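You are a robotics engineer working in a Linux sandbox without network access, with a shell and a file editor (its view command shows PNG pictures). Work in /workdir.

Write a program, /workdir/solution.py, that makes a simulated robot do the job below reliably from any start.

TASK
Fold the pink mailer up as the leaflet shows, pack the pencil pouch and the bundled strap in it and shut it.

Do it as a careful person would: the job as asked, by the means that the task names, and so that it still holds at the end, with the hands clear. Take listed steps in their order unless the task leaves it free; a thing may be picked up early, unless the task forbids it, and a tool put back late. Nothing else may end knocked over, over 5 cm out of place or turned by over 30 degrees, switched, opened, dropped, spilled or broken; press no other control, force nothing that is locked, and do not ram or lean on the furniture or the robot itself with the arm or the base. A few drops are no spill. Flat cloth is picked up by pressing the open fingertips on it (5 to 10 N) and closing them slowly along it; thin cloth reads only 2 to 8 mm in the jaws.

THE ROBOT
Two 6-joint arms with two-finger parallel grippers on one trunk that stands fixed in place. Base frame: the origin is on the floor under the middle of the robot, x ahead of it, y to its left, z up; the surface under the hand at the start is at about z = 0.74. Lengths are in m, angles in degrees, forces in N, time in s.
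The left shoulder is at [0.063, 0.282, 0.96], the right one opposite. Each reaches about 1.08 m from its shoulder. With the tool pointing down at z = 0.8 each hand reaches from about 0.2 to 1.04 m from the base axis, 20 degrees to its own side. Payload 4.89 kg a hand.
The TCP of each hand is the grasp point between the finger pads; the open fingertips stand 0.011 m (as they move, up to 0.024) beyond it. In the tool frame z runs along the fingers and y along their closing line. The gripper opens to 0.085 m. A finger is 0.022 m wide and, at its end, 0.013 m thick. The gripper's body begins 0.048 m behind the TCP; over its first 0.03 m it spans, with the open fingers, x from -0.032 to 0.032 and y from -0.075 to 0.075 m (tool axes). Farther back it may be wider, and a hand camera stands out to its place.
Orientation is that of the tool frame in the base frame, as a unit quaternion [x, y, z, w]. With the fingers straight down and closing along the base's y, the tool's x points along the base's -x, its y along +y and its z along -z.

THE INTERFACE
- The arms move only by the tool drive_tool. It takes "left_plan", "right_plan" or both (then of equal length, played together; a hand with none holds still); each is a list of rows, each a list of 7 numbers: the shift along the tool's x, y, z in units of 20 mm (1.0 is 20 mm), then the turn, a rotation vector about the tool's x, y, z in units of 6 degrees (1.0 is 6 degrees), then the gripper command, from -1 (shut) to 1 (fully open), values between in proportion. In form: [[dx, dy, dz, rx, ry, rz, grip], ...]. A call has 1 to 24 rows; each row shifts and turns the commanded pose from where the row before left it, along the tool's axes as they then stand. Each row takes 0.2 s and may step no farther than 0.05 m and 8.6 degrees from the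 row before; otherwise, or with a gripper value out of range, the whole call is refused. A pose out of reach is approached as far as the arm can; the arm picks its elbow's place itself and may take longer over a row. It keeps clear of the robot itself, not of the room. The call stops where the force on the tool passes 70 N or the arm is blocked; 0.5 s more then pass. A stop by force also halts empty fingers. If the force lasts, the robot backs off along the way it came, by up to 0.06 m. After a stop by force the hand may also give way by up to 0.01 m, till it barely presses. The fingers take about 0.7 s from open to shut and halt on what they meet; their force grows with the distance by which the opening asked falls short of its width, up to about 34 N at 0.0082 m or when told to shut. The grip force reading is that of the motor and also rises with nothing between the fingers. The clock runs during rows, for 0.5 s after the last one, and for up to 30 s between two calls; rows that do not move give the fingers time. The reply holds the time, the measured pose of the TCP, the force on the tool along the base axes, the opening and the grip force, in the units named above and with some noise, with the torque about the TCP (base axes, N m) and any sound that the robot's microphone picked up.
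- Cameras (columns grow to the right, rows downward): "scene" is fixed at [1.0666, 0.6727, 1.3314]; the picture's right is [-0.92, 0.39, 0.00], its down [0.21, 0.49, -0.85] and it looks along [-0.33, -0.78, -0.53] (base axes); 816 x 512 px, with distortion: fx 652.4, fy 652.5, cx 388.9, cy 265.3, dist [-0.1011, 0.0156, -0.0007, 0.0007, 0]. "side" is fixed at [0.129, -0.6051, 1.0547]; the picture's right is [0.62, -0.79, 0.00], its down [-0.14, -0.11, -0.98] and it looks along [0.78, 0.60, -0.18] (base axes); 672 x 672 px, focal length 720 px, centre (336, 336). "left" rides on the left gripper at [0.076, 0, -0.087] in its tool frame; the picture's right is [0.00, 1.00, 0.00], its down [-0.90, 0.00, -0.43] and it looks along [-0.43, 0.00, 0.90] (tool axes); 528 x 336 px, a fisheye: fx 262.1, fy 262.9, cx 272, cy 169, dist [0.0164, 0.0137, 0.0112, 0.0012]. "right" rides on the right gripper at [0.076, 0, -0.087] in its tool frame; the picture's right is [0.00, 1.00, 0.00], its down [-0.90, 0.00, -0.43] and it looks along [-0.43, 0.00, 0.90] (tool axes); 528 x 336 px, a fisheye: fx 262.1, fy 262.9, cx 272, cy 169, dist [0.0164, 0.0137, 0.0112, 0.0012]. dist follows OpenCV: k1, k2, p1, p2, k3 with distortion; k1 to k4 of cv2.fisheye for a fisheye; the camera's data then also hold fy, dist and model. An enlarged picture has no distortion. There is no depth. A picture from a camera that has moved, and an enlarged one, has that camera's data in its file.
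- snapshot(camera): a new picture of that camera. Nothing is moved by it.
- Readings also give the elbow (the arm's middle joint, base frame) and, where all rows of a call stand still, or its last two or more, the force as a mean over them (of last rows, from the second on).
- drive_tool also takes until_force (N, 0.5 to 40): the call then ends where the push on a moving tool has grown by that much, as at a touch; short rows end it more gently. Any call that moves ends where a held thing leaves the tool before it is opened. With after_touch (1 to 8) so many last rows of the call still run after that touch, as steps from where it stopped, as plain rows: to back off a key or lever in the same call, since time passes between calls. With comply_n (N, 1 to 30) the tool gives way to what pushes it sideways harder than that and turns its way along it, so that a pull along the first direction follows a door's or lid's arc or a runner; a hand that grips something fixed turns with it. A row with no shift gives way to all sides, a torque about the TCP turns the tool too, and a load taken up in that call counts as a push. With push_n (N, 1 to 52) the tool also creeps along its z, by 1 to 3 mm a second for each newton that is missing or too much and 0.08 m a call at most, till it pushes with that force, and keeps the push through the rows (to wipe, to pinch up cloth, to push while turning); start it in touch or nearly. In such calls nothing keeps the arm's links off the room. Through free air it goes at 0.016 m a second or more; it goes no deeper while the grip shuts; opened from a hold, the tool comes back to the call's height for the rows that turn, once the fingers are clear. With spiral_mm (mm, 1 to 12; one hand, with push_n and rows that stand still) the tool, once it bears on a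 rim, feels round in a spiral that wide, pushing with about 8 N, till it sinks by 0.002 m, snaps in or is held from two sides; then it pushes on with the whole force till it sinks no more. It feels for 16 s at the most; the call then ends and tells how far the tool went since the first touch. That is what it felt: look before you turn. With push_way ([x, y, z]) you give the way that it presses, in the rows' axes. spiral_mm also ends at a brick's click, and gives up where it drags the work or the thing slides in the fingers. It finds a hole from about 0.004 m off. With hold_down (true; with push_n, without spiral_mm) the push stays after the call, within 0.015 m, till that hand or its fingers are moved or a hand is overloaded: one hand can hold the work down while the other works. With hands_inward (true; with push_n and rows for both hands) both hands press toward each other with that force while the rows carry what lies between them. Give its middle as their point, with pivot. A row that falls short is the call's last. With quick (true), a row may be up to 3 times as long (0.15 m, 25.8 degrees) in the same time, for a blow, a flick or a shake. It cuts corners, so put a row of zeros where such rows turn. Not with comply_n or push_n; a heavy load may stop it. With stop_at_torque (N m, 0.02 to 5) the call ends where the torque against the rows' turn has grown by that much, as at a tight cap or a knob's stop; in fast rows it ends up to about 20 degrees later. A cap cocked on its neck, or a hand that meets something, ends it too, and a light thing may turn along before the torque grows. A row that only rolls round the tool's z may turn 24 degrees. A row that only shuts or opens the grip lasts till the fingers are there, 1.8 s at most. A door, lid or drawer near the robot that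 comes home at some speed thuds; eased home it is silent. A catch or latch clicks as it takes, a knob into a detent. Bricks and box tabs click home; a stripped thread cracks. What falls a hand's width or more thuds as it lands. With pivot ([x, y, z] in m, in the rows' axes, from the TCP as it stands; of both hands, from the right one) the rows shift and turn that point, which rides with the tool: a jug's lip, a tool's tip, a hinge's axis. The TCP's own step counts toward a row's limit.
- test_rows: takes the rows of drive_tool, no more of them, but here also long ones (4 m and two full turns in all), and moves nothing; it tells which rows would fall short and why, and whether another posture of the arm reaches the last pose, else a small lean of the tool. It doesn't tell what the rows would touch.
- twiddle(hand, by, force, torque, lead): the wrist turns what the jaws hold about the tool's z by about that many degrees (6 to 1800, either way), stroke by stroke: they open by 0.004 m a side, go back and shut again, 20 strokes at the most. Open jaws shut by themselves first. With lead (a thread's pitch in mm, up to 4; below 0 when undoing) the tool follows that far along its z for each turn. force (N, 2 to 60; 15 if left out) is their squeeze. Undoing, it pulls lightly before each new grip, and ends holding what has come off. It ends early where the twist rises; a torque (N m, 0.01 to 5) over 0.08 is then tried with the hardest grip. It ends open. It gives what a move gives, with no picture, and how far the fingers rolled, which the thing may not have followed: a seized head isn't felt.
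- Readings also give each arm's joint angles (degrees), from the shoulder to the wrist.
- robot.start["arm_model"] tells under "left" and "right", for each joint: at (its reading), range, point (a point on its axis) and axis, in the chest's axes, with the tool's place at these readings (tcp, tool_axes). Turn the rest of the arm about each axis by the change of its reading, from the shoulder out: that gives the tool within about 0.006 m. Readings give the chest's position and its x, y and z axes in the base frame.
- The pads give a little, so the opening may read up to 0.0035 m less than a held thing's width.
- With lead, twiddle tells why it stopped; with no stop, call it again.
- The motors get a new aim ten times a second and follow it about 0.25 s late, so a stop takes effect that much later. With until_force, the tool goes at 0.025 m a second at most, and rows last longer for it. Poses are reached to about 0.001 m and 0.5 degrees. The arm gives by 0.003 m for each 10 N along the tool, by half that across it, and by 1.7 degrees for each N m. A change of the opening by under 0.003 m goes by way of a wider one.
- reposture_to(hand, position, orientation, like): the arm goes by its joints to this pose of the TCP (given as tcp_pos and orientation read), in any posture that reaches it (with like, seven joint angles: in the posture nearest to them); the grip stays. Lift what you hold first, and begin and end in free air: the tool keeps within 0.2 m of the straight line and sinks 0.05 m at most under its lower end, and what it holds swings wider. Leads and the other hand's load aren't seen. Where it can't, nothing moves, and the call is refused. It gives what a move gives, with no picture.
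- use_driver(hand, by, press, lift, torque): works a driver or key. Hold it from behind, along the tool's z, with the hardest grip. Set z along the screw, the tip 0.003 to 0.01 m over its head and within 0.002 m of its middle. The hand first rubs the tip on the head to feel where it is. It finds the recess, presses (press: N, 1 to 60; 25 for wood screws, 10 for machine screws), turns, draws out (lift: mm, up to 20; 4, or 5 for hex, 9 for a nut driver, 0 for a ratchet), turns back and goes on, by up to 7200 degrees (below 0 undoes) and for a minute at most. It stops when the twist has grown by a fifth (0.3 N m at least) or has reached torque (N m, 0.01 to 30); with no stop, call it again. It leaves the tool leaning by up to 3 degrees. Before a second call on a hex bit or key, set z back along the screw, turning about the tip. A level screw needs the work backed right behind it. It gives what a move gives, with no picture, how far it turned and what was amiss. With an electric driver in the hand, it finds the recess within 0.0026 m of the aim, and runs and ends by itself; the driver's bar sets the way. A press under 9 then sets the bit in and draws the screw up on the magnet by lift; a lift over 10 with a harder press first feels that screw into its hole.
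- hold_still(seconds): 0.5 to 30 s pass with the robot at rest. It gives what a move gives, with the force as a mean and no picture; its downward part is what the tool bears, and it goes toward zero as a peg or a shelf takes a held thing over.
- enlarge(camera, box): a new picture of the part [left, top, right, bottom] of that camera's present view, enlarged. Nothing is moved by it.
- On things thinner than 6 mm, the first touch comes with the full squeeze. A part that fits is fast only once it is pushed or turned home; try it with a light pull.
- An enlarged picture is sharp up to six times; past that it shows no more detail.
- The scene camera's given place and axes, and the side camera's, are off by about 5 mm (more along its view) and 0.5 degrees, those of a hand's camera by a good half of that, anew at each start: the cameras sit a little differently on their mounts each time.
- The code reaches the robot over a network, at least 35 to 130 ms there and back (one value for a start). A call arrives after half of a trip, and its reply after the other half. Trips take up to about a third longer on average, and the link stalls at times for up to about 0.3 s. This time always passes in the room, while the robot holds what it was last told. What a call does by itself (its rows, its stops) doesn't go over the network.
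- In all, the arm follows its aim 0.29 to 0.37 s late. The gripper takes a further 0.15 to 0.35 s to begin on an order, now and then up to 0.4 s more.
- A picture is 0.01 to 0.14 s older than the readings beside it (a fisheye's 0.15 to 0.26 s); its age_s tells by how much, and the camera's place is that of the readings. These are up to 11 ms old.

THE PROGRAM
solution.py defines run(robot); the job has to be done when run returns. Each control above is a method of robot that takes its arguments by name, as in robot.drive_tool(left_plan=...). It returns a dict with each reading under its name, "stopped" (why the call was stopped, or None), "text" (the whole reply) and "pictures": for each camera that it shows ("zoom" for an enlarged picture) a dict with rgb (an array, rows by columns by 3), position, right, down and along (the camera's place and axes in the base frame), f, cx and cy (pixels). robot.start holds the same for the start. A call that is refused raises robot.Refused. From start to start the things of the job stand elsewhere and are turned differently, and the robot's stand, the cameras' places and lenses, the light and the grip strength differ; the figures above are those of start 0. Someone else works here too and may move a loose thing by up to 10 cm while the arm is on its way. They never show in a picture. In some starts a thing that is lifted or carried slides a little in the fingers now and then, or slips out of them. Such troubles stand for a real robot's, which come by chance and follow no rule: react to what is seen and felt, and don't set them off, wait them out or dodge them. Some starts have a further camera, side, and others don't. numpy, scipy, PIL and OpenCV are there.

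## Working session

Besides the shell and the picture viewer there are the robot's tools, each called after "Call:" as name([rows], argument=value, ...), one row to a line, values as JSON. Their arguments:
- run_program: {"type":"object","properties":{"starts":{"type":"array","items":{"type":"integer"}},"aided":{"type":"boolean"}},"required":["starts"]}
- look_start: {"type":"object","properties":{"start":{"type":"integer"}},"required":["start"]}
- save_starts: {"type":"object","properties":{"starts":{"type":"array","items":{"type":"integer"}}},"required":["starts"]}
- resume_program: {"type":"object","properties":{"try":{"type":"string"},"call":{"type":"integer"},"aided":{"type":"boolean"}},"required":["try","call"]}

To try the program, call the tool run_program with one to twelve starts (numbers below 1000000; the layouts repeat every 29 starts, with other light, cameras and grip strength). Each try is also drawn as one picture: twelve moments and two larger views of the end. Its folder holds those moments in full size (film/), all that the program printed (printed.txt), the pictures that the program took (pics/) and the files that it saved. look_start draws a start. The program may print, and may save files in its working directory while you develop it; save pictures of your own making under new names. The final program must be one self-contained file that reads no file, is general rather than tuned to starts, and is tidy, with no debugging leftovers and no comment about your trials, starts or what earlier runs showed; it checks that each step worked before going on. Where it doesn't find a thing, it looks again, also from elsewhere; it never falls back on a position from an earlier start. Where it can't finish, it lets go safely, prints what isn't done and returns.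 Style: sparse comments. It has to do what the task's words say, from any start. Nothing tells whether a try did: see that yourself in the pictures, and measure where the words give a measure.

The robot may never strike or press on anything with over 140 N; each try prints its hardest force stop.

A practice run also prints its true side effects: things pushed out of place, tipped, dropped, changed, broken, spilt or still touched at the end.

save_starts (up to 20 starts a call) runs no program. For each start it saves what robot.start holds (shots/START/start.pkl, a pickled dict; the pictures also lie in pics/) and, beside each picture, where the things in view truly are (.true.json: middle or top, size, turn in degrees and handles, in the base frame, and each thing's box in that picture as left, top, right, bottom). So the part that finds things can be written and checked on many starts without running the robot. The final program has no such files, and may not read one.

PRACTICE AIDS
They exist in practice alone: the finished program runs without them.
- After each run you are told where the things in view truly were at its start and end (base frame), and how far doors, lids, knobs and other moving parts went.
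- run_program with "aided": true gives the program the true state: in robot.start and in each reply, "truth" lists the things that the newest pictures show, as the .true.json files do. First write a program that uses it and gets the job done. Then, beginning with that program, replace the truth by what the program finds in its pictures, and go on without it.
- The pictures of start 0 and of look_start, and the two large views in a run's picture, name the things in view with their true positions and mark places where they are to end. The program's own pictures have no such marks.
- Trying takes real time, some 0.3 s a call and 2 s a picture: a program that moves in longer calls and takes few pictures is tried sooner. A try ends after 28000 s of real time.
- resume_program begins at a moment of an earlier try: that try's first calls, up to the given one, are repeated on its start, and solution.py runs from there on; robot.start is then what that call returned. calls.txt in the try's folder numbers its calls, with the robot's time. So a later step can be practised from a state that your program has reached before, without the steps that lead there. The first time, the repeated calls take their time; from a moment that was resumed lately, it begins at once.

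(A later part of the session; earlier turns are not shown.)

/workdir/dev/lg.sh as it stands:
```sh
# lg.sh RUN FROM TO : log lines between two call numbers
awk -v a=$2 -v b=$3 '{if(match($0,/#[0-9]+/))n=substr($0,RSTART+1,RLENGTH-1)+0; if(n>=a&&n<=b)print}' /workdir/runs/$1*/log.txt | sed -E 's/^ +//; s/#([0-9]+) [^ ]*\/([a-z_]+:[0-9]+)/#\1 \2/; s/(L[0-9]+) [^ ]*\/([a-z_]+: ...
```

Call:
run_program(starts=[10,2,16,5,1,14,3,8], aided=true)

```text
start 10: the program ran to its end; ended at 94 s after 54 calls; force stops 0; side effects: order box front is still touched; picture: runs/065_start10/film.png
truly, at the start (base frame, m): pink mailer middle [0.638, -0.105, 0.741], turned -21.0 degrees; pencil pouch middle [0.589, 0.25, 0.749], turned 11.0 degrees; pink mailer inside top [0.639, -0.101, 0.743], turned -21.0 degrees; bundled strap middle [0.905, -0.102, 0.748], turned 78.0 degrees; pink mailer front wall middle [0.608, -0.183, 0.741], turned to 0.0 degrees (shut 90.0, open 0.0); pink mailer right front ear middle [0.712, -0.222, 0.741], turned to -0.0 degrees (shut 90.0, open 0.0); leaflet middle [0.837, 0.279, 0.873], turned -42.0 degrees; pink mailer right outer wall middle [0.75, -0.148, 0.741], turned to -0.0 degrees (shut 90.0, open 0.0); pink mailer right wall top middle [0.781, -0.16, 0.741], turned to 0.0 degrees (shut 90.0, open 0.0); pink mailer left front ear middle [0.505, -0.142, 0.741], turned to -0.0 degrees (shut 90.0, open 0.0); pink mailer right inner wall middle [0.811, -0.172, 0.741], turned to 0.0 degrees (shut 90.0, open 0.0); pink mailer tuck flap middle [0.726, 0.122, 0.741], turned to -0.0 degrees (shut 90.0, open 0.0); pivot pin middle [0.838, -0.322, 0.763], turned -45.0 degrees; pink mailer left lid wing middle [0.603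, 0.086, 0.741], turned to 0.0 degrees (shut 90.0, open 0.0); pink mailer left outer wall middle [0.525, -0.062, 0.741], turned to -0.0 degrees (shut 90.0, open 0.0); pink mailer back wall middle [0.668, -0.027, 0.741], turned to -0.0 degrees (shut 90.0, open 0.0)
truly, at the end (base frame, m): pink mailer middle [0.616, -0.078, 0.802], turned -35.0 degrees; pencil pouch middle [0.589, 0.25, 0.749], turned 11.0 degrees; pink mailer inside top [0.619, -0.075, 0.802], turned -35.0 degrees; bundled strap middle [0.905, -0.102, 0.748], turned 78.0 degrees; pink mailer front wall middle [0.591, -0.115, 0.846], turned to 87.2 degrees (shut 90.0, open 0.0); pink mailer right front ear middle [0.681, -0.18, 0.844], turned to -1.2 degrees (shut 90.0, open 0.0); pink mailer right outer wall middle [0.715, -0.148, 0.801], turned to 0.2 degrees (shut 90.0, open 0.0); pink mailer left front ear middle [0.5, -0.051, 0.846], turned to -1.2 degrees (shut 90.0, open 0.0); pink mailer left inner wall middle [0.465, 0.029, 0.803], turned to -0.0 degrees (shut 90.0, open 0.0); pink mailer right wall top middle [0.741, -0.167, 0.801], turned to 0.0 degrees (shut 90.0, open 0.0); pink mailer left wall top middle [0.492, 0.011, 0.803], turned to 0.0 degrees (shut 90.0, open 0.0); pink mailer back wall middle [0.663, -0.013, 0.779], turned to 2.8 degrees (shut 90.0, open 0.0); pink mailer left outer wall middle [0.518, -0.009, 0.803], turned to 0.0 degrees (shut 90.0, open 0.0); pink mailer right back ear middle [0.753, -0.078, 0.779], turned to 0.2 degrees (shut 90.0, open 0.0); pink mailer right inner wall middle [0.768, -0.186, 0.801], turned to -0.0 degrees (shut 90.0, open 0.0); pink mailer left back ear middle [0.572, 0.051, 0.78], turned to 0.0 degrees (shut 90.0, open 0.0)
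truly, parts that move: pink mailer front wall turns from 90 (shut) to 0 (open) degrees: 0 at the start, 0 to 94.4 on the way, 87.2 at the end; pink mailer right front ear turns from 90 (shut) to 0 (open) degrees: -0 at the start, -1.2 to -0 on the way, -1.2 at the end; pink mailer right outer wall turns from 90 (shut) to 0 (open) degrees: -0 at the start, -0 to 0.2 on the way, 0.2 at the end; pink mailer right wall top turns from 90 (shut) to 0 (open) degrees: 0 at the start, 0 to 0 on the way, 0 at the end; pink mailer left front ear turns from 90 (shut) to 0 (open) degrees: -0 at the start, -1.2 to -0 on the way, -1.2 at the end; pink mailer right inner wall turns from 90 (shut) to 0 (open) degrees: 0 at the start, 0 to 0 on the way, -0 at the end; pink mailer tuck flap turns from 90 (shut) to 0 (open) degrees: -0 at the start, -0 to -0 on the way, -0 at the end; pink mailer left lid wing turns from 90 (shut) to 0 (open) degrees: 0 at the start, 0 to 0 on the way, -0 at the end
TROUBLE #50 the right hand did not get to its place ['carry:861', 'both:613'] box 48.6 63.9 y38.6 t17 | f=87

start 2: the program ran to its end; ended at 375 s after 181 calls; force stops 0; side effects: none; picture: runs/065_start2/film.png
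truly, at the start (base frame, m): pink mailer middle [0.642, -0.134, 0.741], turned -98.0 degrees; pencil pouch middle [0.853, 0.101, 0.749], turned 6.0 degrees; pink mailer inside top [0.646, -0.135, 0.743], turned -98.0 degrees; bundled strap middle [0.89, -0.322, 0.748], turned 102.0 degrees; pink mailer left inner wall middle [0.669, 0.049, 0.741], turned to 0.0 degrees (shut 90.0, open 0.0); pink mailer right front ear middle [0.544, -0.232, 0.741], turned to -0.0 degrees (shut 90.0, open 0.0); pink mailer left wall top middle [0.664, 0.017, 0.741], turned to 0.0 degrees (shut 90.0, open 0.0); pink mailer right wall top middle [0.619, -0.286, 0.741], turned to 0.0 degrees (shut 90.0, open 0.0); pink mailer right inner wall middle [0.614, -0.318, 0.741], turned to 0.0 degrees (shut 90.0, open 0.0); pink mailer right outer wall middle [0.624, -0.253, 0.741], turned to -0.0 degrees (shut 90.0, open 0.0); pink mailer left outer wall middle [0.659, -0.015, 0.741], turned to -0.0 degrees (shut 90.0, open 0.0); pink mailer front wall middle [0.559, -0.122, 0.741], turned to 0.0 degrees (shut 90.0, open 0.0); pink mailer left front ear middle [0.577, -0.012, 0.741], turned to -0.0 degrees (shut 90.0, open 0.0); pink mailer left back ear middle [0.739, -0.036, 0.741], turned to 0.0 degrees (shut 90.0, open 0.0); pink mailer right back ear middle [0.706, -0.256, 0.741], turned to 0.0 degrees (shut 90.0, open 0.0); pivot pin middle [0.665, -0.47, 0.763], turned -90.0 degrees
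truly, at the end (base frame, m): pink mailer middle [0.61, -0.091, 0.741], turned -88.0 degrees; pencil pouch middle [0.853, 0.101, 0.749], turned 6.0 degrees; pink mailer inside top [0.614, -0.091, 0.743], turned -88.0 degrees; bundled strap middle [0.89, -0.322, 0.748], turned 102.0 degrees; pink mailer right inner wall middle [0.616, -0.264, 0.773], turned to -0.0 degrees (shut 90.0, open 0.0); pink mailer left lid wing middle [0.67, 0.012, 0.853], turned to 1.4 degrees (shut 90.0, open 0.0); pink mailer right lid wing middle [0.678, -0.19, 0.853], turned to 1.1 degrees (shut 90.0, open 0.0); pink mailer left inner wall middle [0.603, 0.094, 0.744], turned to 0.2 degrees (shut 90.0, open 0.0); pink mailer right wall top middle [0.615, -0.243, 0.749], turned to 43.7 degrees (shut 90.0, open 0.0); pink mailer left wall top middle [0.604, 0.062, 0.742], turned to 0.8 degrees (shut 90.0, open 0.0); pink mailer left front ear middle [0.563, 0.0, 0.776], turned to 77.1 degrees (shut 90.0, open 0.0); pink mailer right front ear middle [0.57, -0.185, 0.776], turned to 77.6 degrees (shut 90.0, open 0.0); pink mailer left outer wall middle [0.605, 0.029, 0.742], turned to 0.8 degrees (shut 90.0, open 0.0); pink mailer left back ear middle [0.64, 0.003, 0.772], turned to 76.5 degrees (shut 90.0, open 0.0); pink mailer right outer wall middle [0.614, -0.211, 0.744], turned to 4.7 degrees (shut 90.0, open 0.0); pink mailer right back ear middle [0.65, -0.19, 0.772], turned to 57.3 degrees (shut 90.0, open 0.0)
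truly, parts that move: pink mailer left inner wall turns from 90 (shut) to 0 (open) degrees: 0 at the start, 0 to 0.3 on the way, 0.2 at the end; pink mailer right front ear turns from 90 (shut) to 0 (open) degrees: -0 at the start, -1.1 to 150.4 on the way, 77.6 at the end; pink mailer left wall top turns from 90 (shut) to 0 (open) degrees: 0 at the start, 0 to 1.3 on the way, 0.8 at the end; pink mailer right wall top turns from 90 (shut) to 0 (open) degrees: 0 at the start, 0 to 44.7 on the way, 43.7 at the end; pink mailer right inner wall turns from 90 (shut) to 0 (open) degrees: 0 at the start, 0 to 8.3 on the way, -0 at the end; pink mailer right outer wall turns from 90 (shut) to 0 (open) degrees: -0 at the start, -0 to 19.1 on the way, 4.7 at the end; pink mailer left outer wall turns from 90 (shut) to 0 (open) degrees: -0 at the start, -0.1 to 1.6 on the way, 0.8 at the end; pink mailer front wall turns from 90 (shut) to 0 (open) degrees: 0 at the start, 0 to 97.1 on the way, 68.5 at the end
TROUBLE #177 the right outer panel is folded by only 8 degrees ['first_side:1040', 'require:724'] box -0.2 0.4 y0.2 t0 | lfe=77 lbe=76 rfe=78 rbe=57 ro=5 rt=44 ri=-0

start 16: the program ran to its end; ended at 85 s after 46 calls; force stops 0; side effects: order box front is still touched; picture: runs/065_start16/film.png
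truly, at the start (base frame, m): pink mailer middle [0.673, -0.091, 0.741], turned -14.0 degrees; pencil pouch middle [0.6, 0.253, 0.749], turned -33.0 degrees; pink mailer inside top [0.674, -0.087, 0.743], turned -14.0 degrees; bundled strap middle [0.945, -0.077, 0.748], turned -134.0 degrees; pivot pin middle [0.838, -0.321, 0.763], turned -45.0 degrees; ball grip middle [0.898, -0.381, 0.758], turned -45.0 degrees; leaflet middle [0.877, 0.233, 0.873], turned -50.0 degrees; pink mailer right front ear middle [0.761, -0.198, 0.741], turned to -0.0 degrees (shut 90.0, open 0.0); pink mailer front wall middle [0.653, -0.172, 0.741], turned to 0.0 degrees (shut 90.0, open 0.0); return spring middle [0.888, -0.272, 0.755], turned -45.0 degrees; pink mailer tuck flap middle [0.732, 0.145, 0.741], turned to -0.0 degrees (shut 90.0, open 0.0); pink mailer left lid wing middle [0.615, 0.094, 0.741], turned to 0.0 degrees (shut 90.0, open 0.0); press ram middle [0.944, -0.215, 0.791], turned -45.0 degrees; upper die middle [0.948, -0.332, 0.752], turned -45.0 degrees; pink mailer lid middle [0.713, 0.069, 0.741], turned to -0.0 degrees (shut 90.0, open 0.0); pink mailer left front ear middle [0.545, -0.144, 0.741], turned to -0.0 degrees (shut 90.0, open 0.0)
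truly, at the end (base frame, m): pink mailer middle [0.632, -0.06, 0.802], turned -32.0 degrees; pencil pouch middle [0.6, 0.253, 0.749], turned -33.0 degrees; pink mailer inside top [0.634, -0.056, 0.802], turned -32.0 degrees; bundled strap middle [0.946, -0.077, 0.748], turned -133.0 degrees; pink mailer front wall middle [0.609, -0.098, 0.846], turned to 87.3 degrees (shut 90.0, open 0.0); pink mailer right front ear middle [0.703, -0.157, 0.844], turned to -1.3 degrees (shut 90.0, open 0.0); pink mailer right outer wall middle [0.735, -0.123, 0.801], turned to 0.2 degrees (shut 90.0, open 0.0); pink mailer left front ear middle [0.514, -0.04, 0.846], turned to -1.3 degrees (shut 90.0, open 0.0); pink mailer left inner wall middle [0.474, 0.038, 0.804], turned to -0.0 degrees (shut 90.0, open 0.0); pink mailer left wall top middle [0.502, 0.021, 0.803], turned to -0.0 degrees (shut 90.0, open 0.0); pink mailer right wall top middle [0.763, -0.14, 0.801], turned to 0.0 degrees (shut 90.0, open 0.0); pink mailer back wall middle [0.674, 0.009, 0.779], turned to 2.8 degrees (shut 90.0, open 0.0); pink mailer left outer wall middle [0.53, 0.004, 0.803], turned to 0.1 degrees (shut 90.0, open 0.0); pink mailer right back ear middle [0.768, -0.051, 0.779], turned to 0.1 degrees (shut 90.0, open 0.0); pink mailer right inner wall middle [0.79, -0.157, 0.801], turned to 0.0 degrees (shut 90.0, open 0.0); pink mailer left back ear middle [0.579, 0.066, 0.781], turned to 0.0 degrees (shut 90.0, open 0.0)
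truly, parts that move: pink mailer right front ear turns from 90 (shut) to 0 (open) degrees: -0 at the start, -1.3 to -0 on the way, -1.3 at the end; pink mailer front wall turns from 90 (shut) to 0 (open) degrees: 0 at the start, 0 to 91 on the way, 87.3 at the end; pink mailer tuck flap turns from 90 (shut) to 0 (open) degrees: -0 at the start, -0 to -0 on the way, -0 at the end; pink mailer left lid wing turns from 90 (shut) to 0 (open) degrees: 0 at the start, 0 to 0 on the way, -0 at the end; pink mailer lid turns from 90 (shut) to 0 (open) degrees: -0 at the start, -0 to -0 on the way, -0 at the end; pink mailer left front ear turns from 90 (shut) to 0 (open) degrees: -0 at the start, -1.3 to -0 on the way, -1.3 at the end; pink mailer right outer wall turns from 90 (shut) to 0 (open) degrees: -0 at the start, -0 to 0.2 on the way, 0.2 at the end; pink mailer right wall top turns from 90 (shut) to 0 (open) degrees: 0 at the start, 0 to 0 on the way, 0 at the end
TROUBLE #42 the right hand did not get to its place ['carry:861', 'both:613'] box 61.8 94.6 y42.1 t17 | f=87

start 5: the program ran to its end; ended at 657 s after 311 calls; force stops 0; side effects: none; picture: runs/065_start5/film.png
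truly, at the start (base frame, m): pink mailer middle [0.75, -0.11, 0.741], turned -87.0 degrees; pencil pouch middle [0.907, 0.161, 0.749], turned 5.0 degrees; pink mailer inside top [0.754, -0.109, 0.743], turned -87.0 degrees; bundled strap middle [0.868, -0.297, 0.748], turned 141.0 degrees; pivot pin middle [0.715, -0.42, 0.763], turned -90.0 degrees; pink mailer right front ear middle [0.674, -0.226, 0.741], turned to -0.0 degrees (shut 90.0, open 0.0); ball grip middle [0.715, -0.505, 0.758], turned -90.0 degrees; pink mailer right inner wall middle [0.761, -0.295, 0.741], turned to 0.0 degrees (shut 90.0, open 0.0); pink mailer right wall top middle [0.759, -0.263, 0.741], turned to 0.0 degrees (shut 90.0, open 0.0); return spring middle [0.785, -0.42, 0.755], turned -90.0 degrees; pink mailer right outer wall middle [0.757, -0.23, 0.741], turned to -0.0 degrees (shut 90.0, open 0.0); press ram middle [0.865, -0.42, 0.791], turned -90.0 degrees; pink mailer front wall middle [0.667, -0.115, 0.741], turned to 0.0 degrees (shut 90.0, open 0.0); upper die middle [0.785, -0.505, 0.752], turned -90.0 degrees; pink mailer right back ear middle [0.838, -0.216, 0.741], turned to 0.0 degrees (shut 90.0, open 0.0); lower die middle [0.865, -0.478, 0.762], turned -90.0 degrees
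truly, at the end (base frame, m): pink mailer middle [0.668, -0.027, 0.741], turned -88.0 degrees; pencil pouch middle [0.659, -0.029, 0.752], turned -88.0 degrees; pink mailer inside top [0.672, -0.026, 0.743], turned -88.0 degrees; bundled strap middle [0.658, -0.028, 0.769], turned -88.0 degrees; pink mailer left wall top middle [0.665, 0.061, 0.8], turned to 92.5 degrees (shut 90.0, open 0.0); pink mailer right wall top middle [0.67, -0.114, 0.8], turned to 91.1 degrees (shut 90.0, open 0.0); pink mailer left outer wall middle [0.665, 0.064, 0.771], turned to 89.5 degrees (shut 90.0, open 0.0); pink mailer left front ear middle [0.632, 0.06, 0.772], turned to 89.4 degrees (shut 90.0, open 0.0); pink mailer right outer wall middle [0.67, -0.118, 0.771], turned to 89.5 degrees (shut 90.0, open 0.0); pink mailer right front ear middle [0.637, -0.115, 0.772], turned to 89.4 degrees (shut 90.0, open 0.0); pink mailer left lid wing middle [0.666, 0.053, 0.777], turned to 90.7 degrees (shut 90.0, open 0.0); pink mailer left inner wall middle [0.665, 0.057, 0.771], turned to 86.8 degrees (shut 90.0, open 0.0); pink mailer right lid wing middle [0.671, -0.106, 0.777], turned to 90.1 degrees (shut 90.0, open 0.0); pink mailer right inner wall middle [0.67, -0.11, 0.771], turned to 88.2 degrees (shut 90.0, open 0.0); pink mailer left back ear middle [0.695, 0.062, 0.769], turned to 89.5 degrees (shut 90.0, open 0.0); pink mailer right back ear middle [0.7, -0.113, 0.769], turned to 89.5 degrees (shut 90.0, open 0.0)
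truly, parts that move: pink mailer right front ear turns from 90 (shut) to 0 (open) degrees: -0 at the start, -1.2 to 151 on the way, 89.4 at the end; pink mailer right inner wall turns from 90 (shut) to 0 (open) degrees: 0 at the start, 0 to 108.6 on the way, 88.2 at the end; pink mailer right wall top turns from 90 (shut) to 0 (open) degrees: 0 at the start, 0 to 93.8 on the way, 91.1 at the end; pink mailer right outer wall turns from 90 (shut) to 0 (open) degrees: -0 at the start, -0 to 90.4 on the way, 89.5 at the end; pink mailer front wall turns from 90 (shut) to 0 (open) degrees: 0 at the start, 0 to 95.3 on the way, 84.6 at the end; pink mailer right back ear turns from 90 (shut) to 0 (open) degrees: 0 at the start, -28.1 to 150.9 on the way, 89.5 at the end; pink mailer left inner wall turns from 90 (shut) to 0 (open) degrees: 0 at the start, 0 to 103.7 on the way, 86.8 at the end; pink mailer back wall turns from 90 (shut) to 0 (open) degrees: -0 at the start, -0 to 150.7 on the way, 91.3 at the end
done box 0.8 -1.6 y-0.2 t0 | lfe=89 lbe=90 lw=91 lo=90 lt=92 li=87 rfe=89 rbe=90 rw=90 ro=90 rt=91 ri=88 wing z [0.777, 0.777]

start 1: the program ran to its end; ended at 85 s after 45 calls; force stops 0; side effects: order box front is still touched; picture: runs/065_start1/film.png
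truly, at the start (base frame, m): pink mailer middle [0.562, -0.038, 0.741], turned -44.0 degrees; pencil pouch middle [0.57, 0.246, 0.749], turned 22.0 degrees; pink mailer inside top [0.565, -0.035, 0.743], turned -44.0 degrees; bundled strap middle [0.868, -0.076, 0.748], turned -49.0 degrees; pink mailer left lid wing middle [0.604, 0.152, 0.741], turned to 0.0 degrees (shut 90.0, open 0.0); pink mailer right front ear middle [0.586, -0.174, 0.741], turned to -0.0 degrees (shut 90.0, open 0.0); pink mailer front wall middle [0.505, -0.098, 0.741], turned to 0.0 degrees (shut 90.0, open 0.0); pink mailer tuck flap middle [0.731, 0.138, 0.741], turned to -0.0 degrees (shut 90.0, open 0.0); leaflet middle [0.892, 0.229, 0.873], turned -44.0 degrees; pink mailer right outer wall middle [0.649, -0.121, 0.741], turned to -0.0 degrees (shut 90.0, open 0.0); pink mailer left back ear middle [0.539, 0.098, 0.741], turned to 0.0 degrees (shut 90.0, open 0.0); pink mailer right wall top middle [0.673, -0.144, 0.741], turned to 0.0 degrees (shut 90.0, open 0.0); pink mailer lid middle [0.677, 0.081, 0.741], turned to -0.0 degrees (shut 90.0, open 0.0); pink mailer right inner wall middle [0.696, -0.166, 0.741], turned to 0.0 degrees (shut 90.0, open 0.0); pink mailer left front ear middle [0.425, -0.02, 0.741], turned to -0.0 degrees (shut 90.0, open 0.0); pink mailer right back ear middle [0.699, -0.056, 0.741], turned to 0.0 degrees (shut 90.0, open 0.0)
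truly, at the end (base frame, m): pink mailer middle [0.568, -0.03, 0.803], turned -47.0 degrees; pencil pouch middle [0.57, 0.246, 0.749], turned 22.0 degrees; pink mailer inside top [0.571, -0.027, 0.803], turned -47.0 degrees; bundled strap middle [0.868, -0.076, 0.748], turned -49.0 degrees; pink mailer front wall middle [0.536, -0.061, 0.847], turned to 87.2 degrees (shut 90.0, open 0.0); pink mailer right front ear middle [0.612, -0.142, 0.845], turned to -1.2 degrees (shut 90.0, open 0.0); pink mailer right outer wall middle [0.651, -0.117, 0.802], turned to 0.1 degrees (shut 90.0, open 0.0); pink mailer left inner wall middle [0.441, 0.105, 0.804], turned to 0.0 degrees (shut 90.0, open 0.0); pink mailer right wall top middle [0.674, -0.141, 0.802], turned to -0.0 degrees (shut 90.0, open 0.0); pink mailer left front ear middle [0.459, 0.02, 0.847], turned to -1.2 degrees (shut 90.0, open 0.0); pink mailer left wall top middle [0.463, 0.082, 0.804], turned to 0.0 degrees (shut 90.0, open 0.0); pink mailer back wall middle [0.627, 0.026, 0.78], turned to 2.7 degrees (shut 90.0, open 0.0); pink mailer right back ear middle [0.702, -0.056, 0.78], turned to 0.1 degrees (shut 90.0, open 0.0); pink mailer right inner wall middle [0.696, -0.165, 0.802], turned to -0.0 degrees (shut 90.0, open 0.0); pink mailer left outer wall middle [0.485, 0.058, 0.804], turned to 0.1 degrees (shut 90.0, open 0.0); pink mailer left back ear middle [0.549, 0.105, 0.781], turned to 0.0 degrees (shut 90.0, open 0.0)
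truly, parts that move: pink mailer left lid wing turns from 90 (shut) to 0 (open) degrees: 0 at the start, 0 to 0 on the way, -0 at the end; pink mailer right front ear turns from 90 (shut) to 0 (open) degrees: -0 at the start, -1.2 to -0 on the way, -1.2 at the end; pink mailer front wall turns from 90 (shut) to 0 (open) degrees: 0 at the start, 0 to 91.8 on the way, 87.2 at the end; pink mailer tuck flap turns from 90 (shut) to 0 (open) degrees: -0 at the start, -0 to -0 on the way, -0 at the end; pink mailer right outer wall turns from 90 (shut) to 0 (open) degrees: -0 at the start, -0 to 0.1 on the way, 0.1 at the end; pink mailer left back ear turns from 90 (shut) to 0 (open) degrees: 0 at the start, 0 to 0 on the way, 0 at the end; pink mailer right wall top turns from 90 (shut) to 0 (open) degrees: 0 at the start, 0 to 0 on the way, -0 at the end; pink mailer lid turns from 90 (shut) to 0 (open) degrees: -0 at the start, -0 to -0 on the way, -0 at the end
TROUBLE #41 the right hand did not get to its place ['carry:861', 'both:613'] box 15.4 40.5 y27.4 t17 | f=87

start 14: the program ran to its end; ended at 643 s after 323 calls; force stops 0; side effects: none; picture: runs/065_start14/film.png
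truly, at the start (base frame, m): pink mailer middle [0.594, -0.061, 0.741], turned -59.0 degrees; pencil pouch middle [0.602, 0.24, 0.749], turned 114.0 degrees; pink mailer inside top [0.598, -0.059, 0.743], turned -59.0 degrees; bundled strap middle [0.925, -0.064, 0.748], turned 174.0 degrees; pink mailer right front ear middle [0.581, -0.199, 0.741], turned to -0.0 degrees (shut 90.0, open 0.0); pink mailer right wall top middle [0.673, -0.193, 0.741], turned to 0.0 degrees (shut 90.0, open 0.0); pink mailer right outer wall middle [0.656, -0.165, 0.741], turned to -0.0 degrees (shut 90.0, open 0.0); pink mailer right inner wall middle [0.689, -0.221, 0.741], turned to 0.0 degrees (shut 90.0, open 0.0); pink mailer front wall middle [0.523, -0.104, 0.741], turned to 0.0 degrees (shut 90.0, open 0.0); pink mailer right back ear middle [0.722, -0.115, 0.741], turned to 0.0 degrees (shut 90.0, open 0.0); pink mailer left lid wing middle [0.685, 0.111, 0.741], turned to 0.0 degrees (shut 90.0, open 0.0); leaflet middle [0.852, 0.251, 0.873], turned -42.0 degrees; pink mailer left back ear middle [0.608, 0.076, 0.741], turned to 0.0 degrees (shut 90.0, open 0.0); pink mailer left inner wall middle [0.499, 0.098, 0.741], turned to 0.0 degrees (shut 90.0, open 0.0); pink mailer back wall middle [0.666, -0.018, 0.741], turned to -0.0 degrees (shut 90.0, open 0.0); pink mailer left wall top middle [0.516, 0.07, 0.741], turned to 0.0 degrees (shut 90.0, open 0.0)
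truly, at the end (base frame, m): pink mailer middle [0.571, -0.046, 0.741], turned -77.0 degrees; pencil pouch middle [0.567, -0.05, 0.752], turned -79.0 degrees; pink mailer inside top [0.574, -0.045, 0.743], turned -77.0 degrees; bundled strap middle [0.566, -0.047, 0.769], turned -78.0 degrees; pink mailer left lid wing middle [0.55, 0.031, 0.815], turned to 89.8 degrees (shut 90.0, open 0.0); pink mailer left wall top middle [0.551, 0.039, 0.8], turned to 90.9 degrees (shut 90.0, open 0.0); pink mailer right lid wing middle [0.586, -0.124, 0.815], turned to 90.8 degrees (shut 90.0, open 0.0); pink mailer right wall top middle [0.59, -0.131, 0.801], turned to 85.1 degrees (shut 90.0, open 0.0); pink mailer left front ear middle [0.519, 0.032, 0.771], turned to 89.4 degrees (shut 90.0, open 0.0); pink mailer right front ear middle [0.559, -0.139, 0.771], turned to 89.4 degrees (shut 90.0, open 0.0); pink mailer left outer wall middle [0.55, 0.043, 0.771], turned to 89.5 degrees (shut 90.0, open 0.0); pink mailer right outer wall middle [0.591, -0.135, 0.771], turned to 89.5 degrees (shut 90.0, open 0.0); pink mailer left inner wall middle [0.552, 0.036, 0.771], turned to 88.4 degrees (shut 90.0, open 0.0); pink mailer right inner wall middle [0.59, -0.128, 0.772], turned to 94.2 degrees (shut 90.0, open 0.0); pink mailer left back ear middle [0.58, 0.046, 0.769], turned to 89.5 degrees (shut 90.0, open 0.0); pink mailer right back ear middle [0.619, -0.125, 0.769], turned to 89.5 degrees (shut 90.0, open 0.0)
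truly, parts that move: pink mailer right front ear turns from 90 (shut) to 0 (open) degrees: -0 at the start, -1.1 to 155.2 on the way, 89.4 at the end; pink mailer right wall top turns from 90 (shut) to 0 (open) degrees: 0 at the start, 0 to 86.3 on the way, 85.1 at the end; pink mailer right outer wall turns from 90 (shut) to 0 (open) degrees: -0 at the start, -0.2 to 90.3 on the way, 89.5 at the end; pink mailer right inner wall turns from 90 (shut) to 0 (open) degrees: 0 at the start, 0 to 108.8 on the way, 94.2 at the end; pink mailer front wall turns from 90 (shut) to 0 (open) degrees: 0 at the start, 0 to 98.3 on the way, 85.5 at the end; pink mailer right back ear turns from 90 (shut) to 0 (open) degrees: 0 at the start, -28 to 146.6 on the way, 89.5 at the end; pink mailer left lid wing turns from 90 (shut) to 0 (open) degrees: 0 at the start, 0 to 172 on the way, 89.8 at the end; pink mailer left back ear turns from 90 (shut) to 0 (open) degrees: 0 at the start, -28 to 150.7 on the way, 89.5 at the end
TROUBLE #319 the lid panel is folded by only 54 degrees ['close:1219', 'shut:1252', 'press_home:1262', 'require:724'] box -0.5 0.8 y0.2 t0 | lfe=89 lbe=90 lw=90 lo=90 lt=91 li=88 rfe=89 rbe=90 rw=91 ro=90 rt=85 ri=94

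start 3: the program ran to its end; ended at 651 s after 309 calls; force stops 0; side effects: none; picture: runs/065_start3/film.png
truly, at the start (base frame, m): pink mailer middle [0.749, 0.101, 0.741], turned -94.0 degrees; pencil pouch middle [0.968, 0.3, 0.749], turned -123.0 degrees; pink mailer inside top [0.753, 0.101, 0.743], turned -94.0 degrees; bundled strap middle [0.779, -0.179, 0.748], turned -32.0 degrees; pink mailer left front ear middle [0.674, 0.217, 0.741], turned to -0.0 degrees (shut 90.0, open 0.0); pivot pin middle [0.715, -0.27, 0.763], turned -90.0 degrees; pink mailer right inner wall middle [0.737, -0.084, 0.741], turned to 0.0 degrees (shut 90.0, open 0.0); pink mailer right front ear middle [0.66, -0.005, 0.741], turned to -0.0 degrees (shut 90.0, open 0.0); pink mailer right wall top middle [0.739, -0.052, 0.741], turned to 0.0 degrees (shut 90.0, open 0.0); pink mailer left inner wall middle [0.76, 0.286, 0.741], turned to 0.0 degrees (shut 90.0, open 0.0); ball grip middle [0.715, -0.355, 0.758], turned -90.0 degrees; pink mailer left wall top middle [0.758, 0.254, 0.741], turned to 0.0 degrees (shut 90.0, open 0.0); return spring middle [0.785, -0.27, 0.755], turned -90.0 degrees; pink mailer left outer wall middle [0.756, 0.221, 0.741], turned to -0.0 degrees (shut 90.0, open 0.0); pink mailer right outer wall middle [0.741, -0.019, 0.741], turned to -0.0 degrees (shut 90.0, open 0.0); pink mailer front wall middle [0.666, 0.106, 0.741], turned to 0.0 degrees (shut 90.0, open 0.0)
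truly, at the end (base frame, m): pink mailer middle [0.664, 0.115, 0.741], turned -88.0 degrees; pencil pouch middle [0.653, 0.119, 0.752], turned 92.0 degrees; pink mailer inside top [0.668, 0.115, 0.743], turned -88.0 degrees; bundled strap middle [0.655, 0.116, 0.769], turned 92.0 degrees; pink mailer left wall top middle [0.662, 0.203, 0.8], turned to 93.5 degrees (shut 90.0, open 0.0); pink mailer right wall top middle [0.667, 0.027, 0.8], turned to 92.0 degrees (shut 90.0, open 0.0); pink mailer left outer wall middle [0.662, 0.206, 0.771], turned to 89.5 degrees (shut 90.0, open 0.0); pink mailer left front ear middle [0.629, 0.202, 0.771], turned to 89.4 degrees (shut 90.0, open 0.0); pink mailer right front ear middle [0.634, 0.027, 0.771], turned to 89.4 degrees (shut 90.0, open 0.0); pink mailer right outer wall middle [0.667, 0.024, 0.771], turned to 89.5 degrees (shut 90.0, open 0.0); pink mailer left lid wing middle [0.663, 0.195, 0.777], turned to 89.0 degrees (shut 90.0, open 0.0); pink mailer left inner wall middle [0.662, 0.199, 0.771], turned to 85.8 degrees (shut 90.0, open 0.0); pink mailer right lid wing middle [0.667, 0.036, 0.777], turned to 89.9 degrees (shut 90.0, open 0.0); pink mailer right inner wall middle [0.667, 0.031, 0.771], turned to 87.3 degrees (shut 90.0, open 0.0); pink mailer left back ear middle [0.692, 0.203, 0.769], turned to 89.5 degrees (shut 90.0, open 0.0); pink mailer right back ear middle [0.696, 0.028, 0.769], turned to 89.5 degrees (shut 90.0, open 0.0)
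truly, parts that move: pink mailer left front ear turns from 90 (shut) to 0 (open) degrees: -0 at the start, -1.3 to 149.5 on the way, 89.4 at the end; pink mailer right inner wall turns from 90 (shut) to 0 (open) degrees: 0 at the start, 0 to 101.6 on the way, 87.3 at the end; pink mailer right front ear turns from 90 (shut) to 0 (open) degrees: -0 at the start, -1.2 to 151.2 on the way, 89.4 at the end; pink mailer right wall top turns from 90 (shut) to 0 (open) degrees: 0 at the start, 0 to 94.6 on the way, 92 at the end; pink mailer left inner wall turns from 90 (shut) to 0 (open) degrees: 0 at the start, 0 to 99.7 on the way, 85.8 at the end; pink mailer left wall top turns from 90 (shut) to 0 (open) degrees: 0 at the start, 0 to 94.9 on the way, 93.5 at the end; pink mailer left outer wall turns from 90 (shut) to 0 (open) degrees: -0 at the start, -0 to 90.3 on the way, 89.5 at the end; pink mailer right outer wall turns from 90 (shut) to 0 (open) degrees: -0 at the start, -0.1 to 90.3 on the way, 89.5 at the end
done box 2.0 -0.7 y-0.4 t0 | lfe=89 lbe=90 lw=89 lo=90 lt=94 li=86 rfe=89 rbe=90 rw=90 ro=90 rt=92 ri=87 wing z [0.777, 0.777]

start 8: the program ran to its end; ended at 649 s after 313 calls; force stops 0; side effects: order box lid is still touched; order box flap is still touched; order box right side is still touched; order box right inner is still touched; picture: runs/065_start8/film.png
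truly, at the start (base frame, m): pink mailer middle [0.716, -0.015, 0.741], turned -83.0 degrees; pencil pouch middle [0.991, 0.156, 0.749], turned 84.0 degrees; pink mailer inside top [0.72, -0.014, 0.743], turned -83.0 degrees; bundled strap middle [0.885, -0.3, 0.748], turned 175.0 degrees; pink mailer left front ear middle [0.621, 0.085, 0.741], turned to -0.0 degrees (shut 90.0, open 0.0); pivot pin middle [0.715, -0.42, 0.763], turned -90.0 degrees; pink mailer left inner wall middle [0.693, 0.17, 0.741], turned to 0.0 degrees (shut 90.0, open 0.0); pink mailer left wall top middle [0.697, 0.138, 0.741], turned to 0.0 degrees (shut 90.0, open 0.0); pink mailer left outer wall middle [0.701, 0.105, 0.741], turned to -0.0 degrees (shut 90.0, open 0.0); return spring middle [0.785, -0.42, 0.755], turned -90.0 degrees; pink mailer right inner wall middle [0.74, -0.199, 0.741], turned to 0.0 degrees (shut 90.0, open 0.0); ball grip middle [0.715, -0.505, 0.758], turned -90.0 degrees; pink mailer right front ear middle [0.649, -0.135, 0.741], turned to -0.0 degrees (shut 90.0, open 0.0); pink mailer right wall top middle [0.736, -0.167, 0.741], turned to 0.0 degrees (shut 90.0, open 0.0); press ram middle [0.865, -0.42, 0.791], turned -90.0 degrees; pink mailer front wall middle [0.634, -0.025, 0.741], turned to 0.0 degrees (shut 90.0, open 0.0)
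truly, at the end (base frame, m): pink mailer middle [0.661, -0.015, 0.742], turned -90.0 degrees; pencil pouch middle [0.653, -0.016, 0.752], turned -89.0 degrees; pink mailer inside top [0.665, -0.015, 0.743], turned -90.0 degrees; bundled strap middle [0.653, -0.016, 0.769], turned -90.0 degrees; pink mailer tuck flap middle [0.66, -0.015, 0.887], turned to 103.3 degrees (shut 90.0, open 0.0); pink mailer right wall top middle [0.661, -0.103, 0.8], turned to 92.9 degrees (shut 90.0, open 0.0); pink mailer right front ear middle [0.628, -0.103, 0.771], turned to 89.4 degrees (shut 90.0, open 0.0); pink mailer right outer wall middle [0.661, -0.106, 0.771], turned to 89.6 degrees (shut 90.0, open 0.0); pink mailer right inner wall middle [0.661, -0.1, 0.771], turned to 87.6 degrees (shut 90.0, open 0.0); pink mailer lid middle [0.698, -0.015, 0.851], turned to 15.6 degrees (shut 90.0, open 0.0); pink mailer right lid wing middle [0.677, -0.095, 0.845], turned to 89.4 degrees (shut 90.0, open 0.0); pink mailer right back ear middle [0.69, -0.103, 0.769], turned to 89.5 degrees (shut 90.0, open 0.0); pink mailer left lid wing middle [0.677, 0.064, 0.845], turned to 90.7 degrees (shut 90.0, open 0.0); pink mailer front wall middle [0.604, -0.015, 0.771], turned to 85.6 degrees (shut 90.0, open 0.0); pink mailer left wall top middle [0.661, 0.072, 0.8], turned to 92.0 degrees (shut 90.0, open 0.0); pink mailer back wall middle [0.714, -0.015, 0.771], turned to 91.3 degrees (shut 90.0, open 0.0)
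truly, parts that move: pink mailer left front ear turns from 90 (shut) to 0 (open) degrees: -0 at the start, -1.2 to 154.2 on the way, 89.4 at the end; pink mailer left inner wall turns from 90 (shut) to 0 (open) degrees: 0 at the start, 0 to 109.4 on the way, 87.2 at the end; pink mailer left wall top turns from 90 (shut) to 0 (open) degrees: 0 at the start, 0 to 93.8 on the way, 92 at the end; pink mailer left outer wall turns from 90 (shut) to 0 (open) degrees: -0 at the start, -0 to 90.4 on the way, 89.5 at the end; pink mailer right inner wall turns from 90 (shut) to 0 (open) degrees: 0 at the start, 0 to 98.1 on the way, 87.6 at the end; pink mailer right front ear turns from 90 (shut) to 0 (open) degrees: -0 at the start, -1.4 to 158.9 on the way, 89.4 at the end; pink mailer right wall top turns from 90 (shut) to 0 (open) degrees: 0 at the start, 0 to 98.3 on the way, 92.9 at the end; pink mailer front wall turns from 90 (shut) to 0 (open) degrees: 0 at the start, 0 to 97.7 on the way, 85.6 at the end
TROUBLE #309 a flap catches on a wall ['close:1219', 'shut:1243', 'steer:1237'] box -2.3 -3.3 y1.2 t0 | f=86 b=91 l=16 t=103 lw=91 lt=92 rfe=89 rbe=90 rw=89 ro=90 rt=93 ri=88
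```

```bash
cd /workdir && ls runs/065_*/x_*; grep -h -A1 "^TROUBLE\|^TOUCH" runs/065_*/log.txt | grep -E "^TEXT|^TOUCH" | cut -c1-330; dev/lg.sh 065_start8 300 309 170 | sed -E 's/(rfe|lfe|ri|li|rbe|lbe)=[0-9()-]+ ?//g'
```

```text
runs/065_start1/x_45.png
runs/065_start10/x_54.png
runs/065_start14/x_116.png
runs/065_start14/x_323.png
runs/065_start16/x_46.png
runs/065_start2/x_181.png
runs/065_start3/x_93.png
runs/065_start5/x_117.png
runs/065_start8/x_313.png
TEXT time: 84.3 left_tcp_pos: [0.3715, 0.1035, 0.9252] left_orientation: [0.838, -0.346, 0.392, 0.153] left_wrist_force: [0.0, -0.8, -0.6] left_torque: [-0.02, -0.01, -0.01] left_opening: 0.0 left_grasp_force: 24.1 left_joint angles: [15.5, 4.9, 0.0, 157.8, 208.9, 68.8, 159.8] left_elbow: [0.0908, 0.4022
TEXT time: 93.1 left_tcp_pos: [0.413, -0.0014, 0.9251] left_orientation: [0.875, -0.244, 0.403, 0.115] left_wrist_force: [-0.3, -0.4, 1.0] left_torque: [0.02, 0.01, 0.01] left_opening: 0.0 left_grasp_force: 31.4 left_joint angles: [38.2, 17.9, 0.0, 138.1, 205.3, 95.1, -175.2] left_elbow: [0.1575, 0.3328,
TOUCH time: 232.0
TEXT time: 638.8 left_tcp_pos: [0.4609, 0.1683, 0.9261] left_orientation: [0.713, -0.561, 0.329, 0.262] left_wrist_force: [-0.8, -0.1, 0.2] left_mean force: [-0.11, -0.09, -0.09] left_torque: [0.0, 0.02, -0.02] left_opening: 0.0001 left_grasp_force: 21.2 left_joint angles: [-10.1, -0.1, 0.0, 142.1, 145.7
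TEXT time: 85.0 left_tcp_pos: [0.4327, 0.0048, 0.9252] left_orientation: [0.876, -0.231, 0.409, 0.108] left_wrist_force: [0.4, 0.2, -0.2] left_torque: [-0.03, 0.0, -0.01] left_opening: 0.0 left_grasp_force: 20.5 left_joint angles: [36.7, 19.0, 0.0, 137.0, 205.8, 95.6, -175.4] left_elbow: [0.1673, 0.331, 
TEXT time: 372.4 left_tcp_pos: [0.5719, 0.1444, 0.9236] left_orientation: [0.648, -0.634, 0.303, 0.295] left_wrist_force: [0.2, -0.3, 0.5] left_mean force: [0.2, 0.03, 0.22] left_torque: [-0.01, 0.01, 0.0] left_opening: 0.0 left_grasp_force: 28.7 left_joint angles: [-5.0, 16.9, 0.0, 118.7, 131.4, 40.1, 8
TOUCH time: 188.7
TOUCH time: 239.7
TEXT time: 648.5 left_tcp_pos: [0.662, 0.0048, 0.8893] left_orientation: [0.706, 0.704, 0.057, 0.062] left_wrist_force: [7.5, 0.0, 3.1] left_torque: [-0.1, -0.73, 0.39] left_opening: 0.0549 left_grasp_force: 28.6 left_joint angles: [25.3, 35.2, 0.0, 84.6, 128.8, 93.8, -65.1] left_elbow: [0.2809, 0.3097, 
#300 fold_wing:1187 l [-44 44 104] w0.0 F [0 -2 -1] -2.6 -0.3 y-0.6 t1 | l=-5 lw=172 lo=90 lt=92 rw=89 ro=90 rt=93  
#301 fold_wing:1188 l [-146 29 137] w0.0 F [0 -0 -0] -2.6 -1.3 y0.3 t1 | f=86 b=89 lw=91 lt=92 rw=89 ro=90 rt=93  
#302 close:1217 l [-220 -29 170] w0.0 F [1 0 -0] -2.6 -1.3 y0.3 t1 | f=86 b=89 t=58 lt=92 rw=89 ro=90 rt=93  
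SEE #304 L32 close:1217 True [0.89, 0.89] -2.3 -0.3 y0.2 t1 | f=86 b=89 t=58(60) lt=92(90) rw=89(84) ro=90(86) rt=93(60) 
#306 shut:1241 l [-20 53 222] w42.4 F [1 -0 -1] -2.3 -0.3 y0.2 t1 | f=86 b=89 t=58 lw=91 rw=89 ro=90 rt=93  
#307 shut:1241 l [-23 50 184] w42.4 F [0 -1 -0] -2.3 -0.3 y0.2 t0 | f=86 b=89 t=62 lw=91 lt=92 rw=89 ro=90 rt=93  
#308 shut:1242 l [-22 44 156] w42.9 F [-1 0 4] -1.3 -0.3 y0.2 t0 | f=86 b=89 l=4 t=105 lw=91 lt=92 rw=89 ro=90 rt=93  
#309 shut:1243 l [-22 1 130] w54.9 F [-0 7 3] -2.3 -3.3 y1.2 t0 | f=86 b=91 l=16 t=103 lw=91 lt=92 rw=89 ro=90 rt=93  
TROUBLE #309 a flap catches on a wall ['close:1219', 'shut:1243', 'steer:1237'] -2.3 -3.3 y1.2 t0 | f=86 b=91 l=16 t=103 lw=91 lt=92 rw=89 ro=90 rt=93 
TEXT time: 648.5 left_tcp_pos: [0.662, 0.0048, 0.8893] left_orientation: [0.706, 0.704, 0.057, 0.062] left_wrist_force: [7.5, 0.0, 3.1] left_torque: [-0.1, -0.73, 0.39] l
END real 968
```

```bash
cd /workdir && cp runs/065_start8/x_31*.png tmp/m.png
```

```text
(no output)
```

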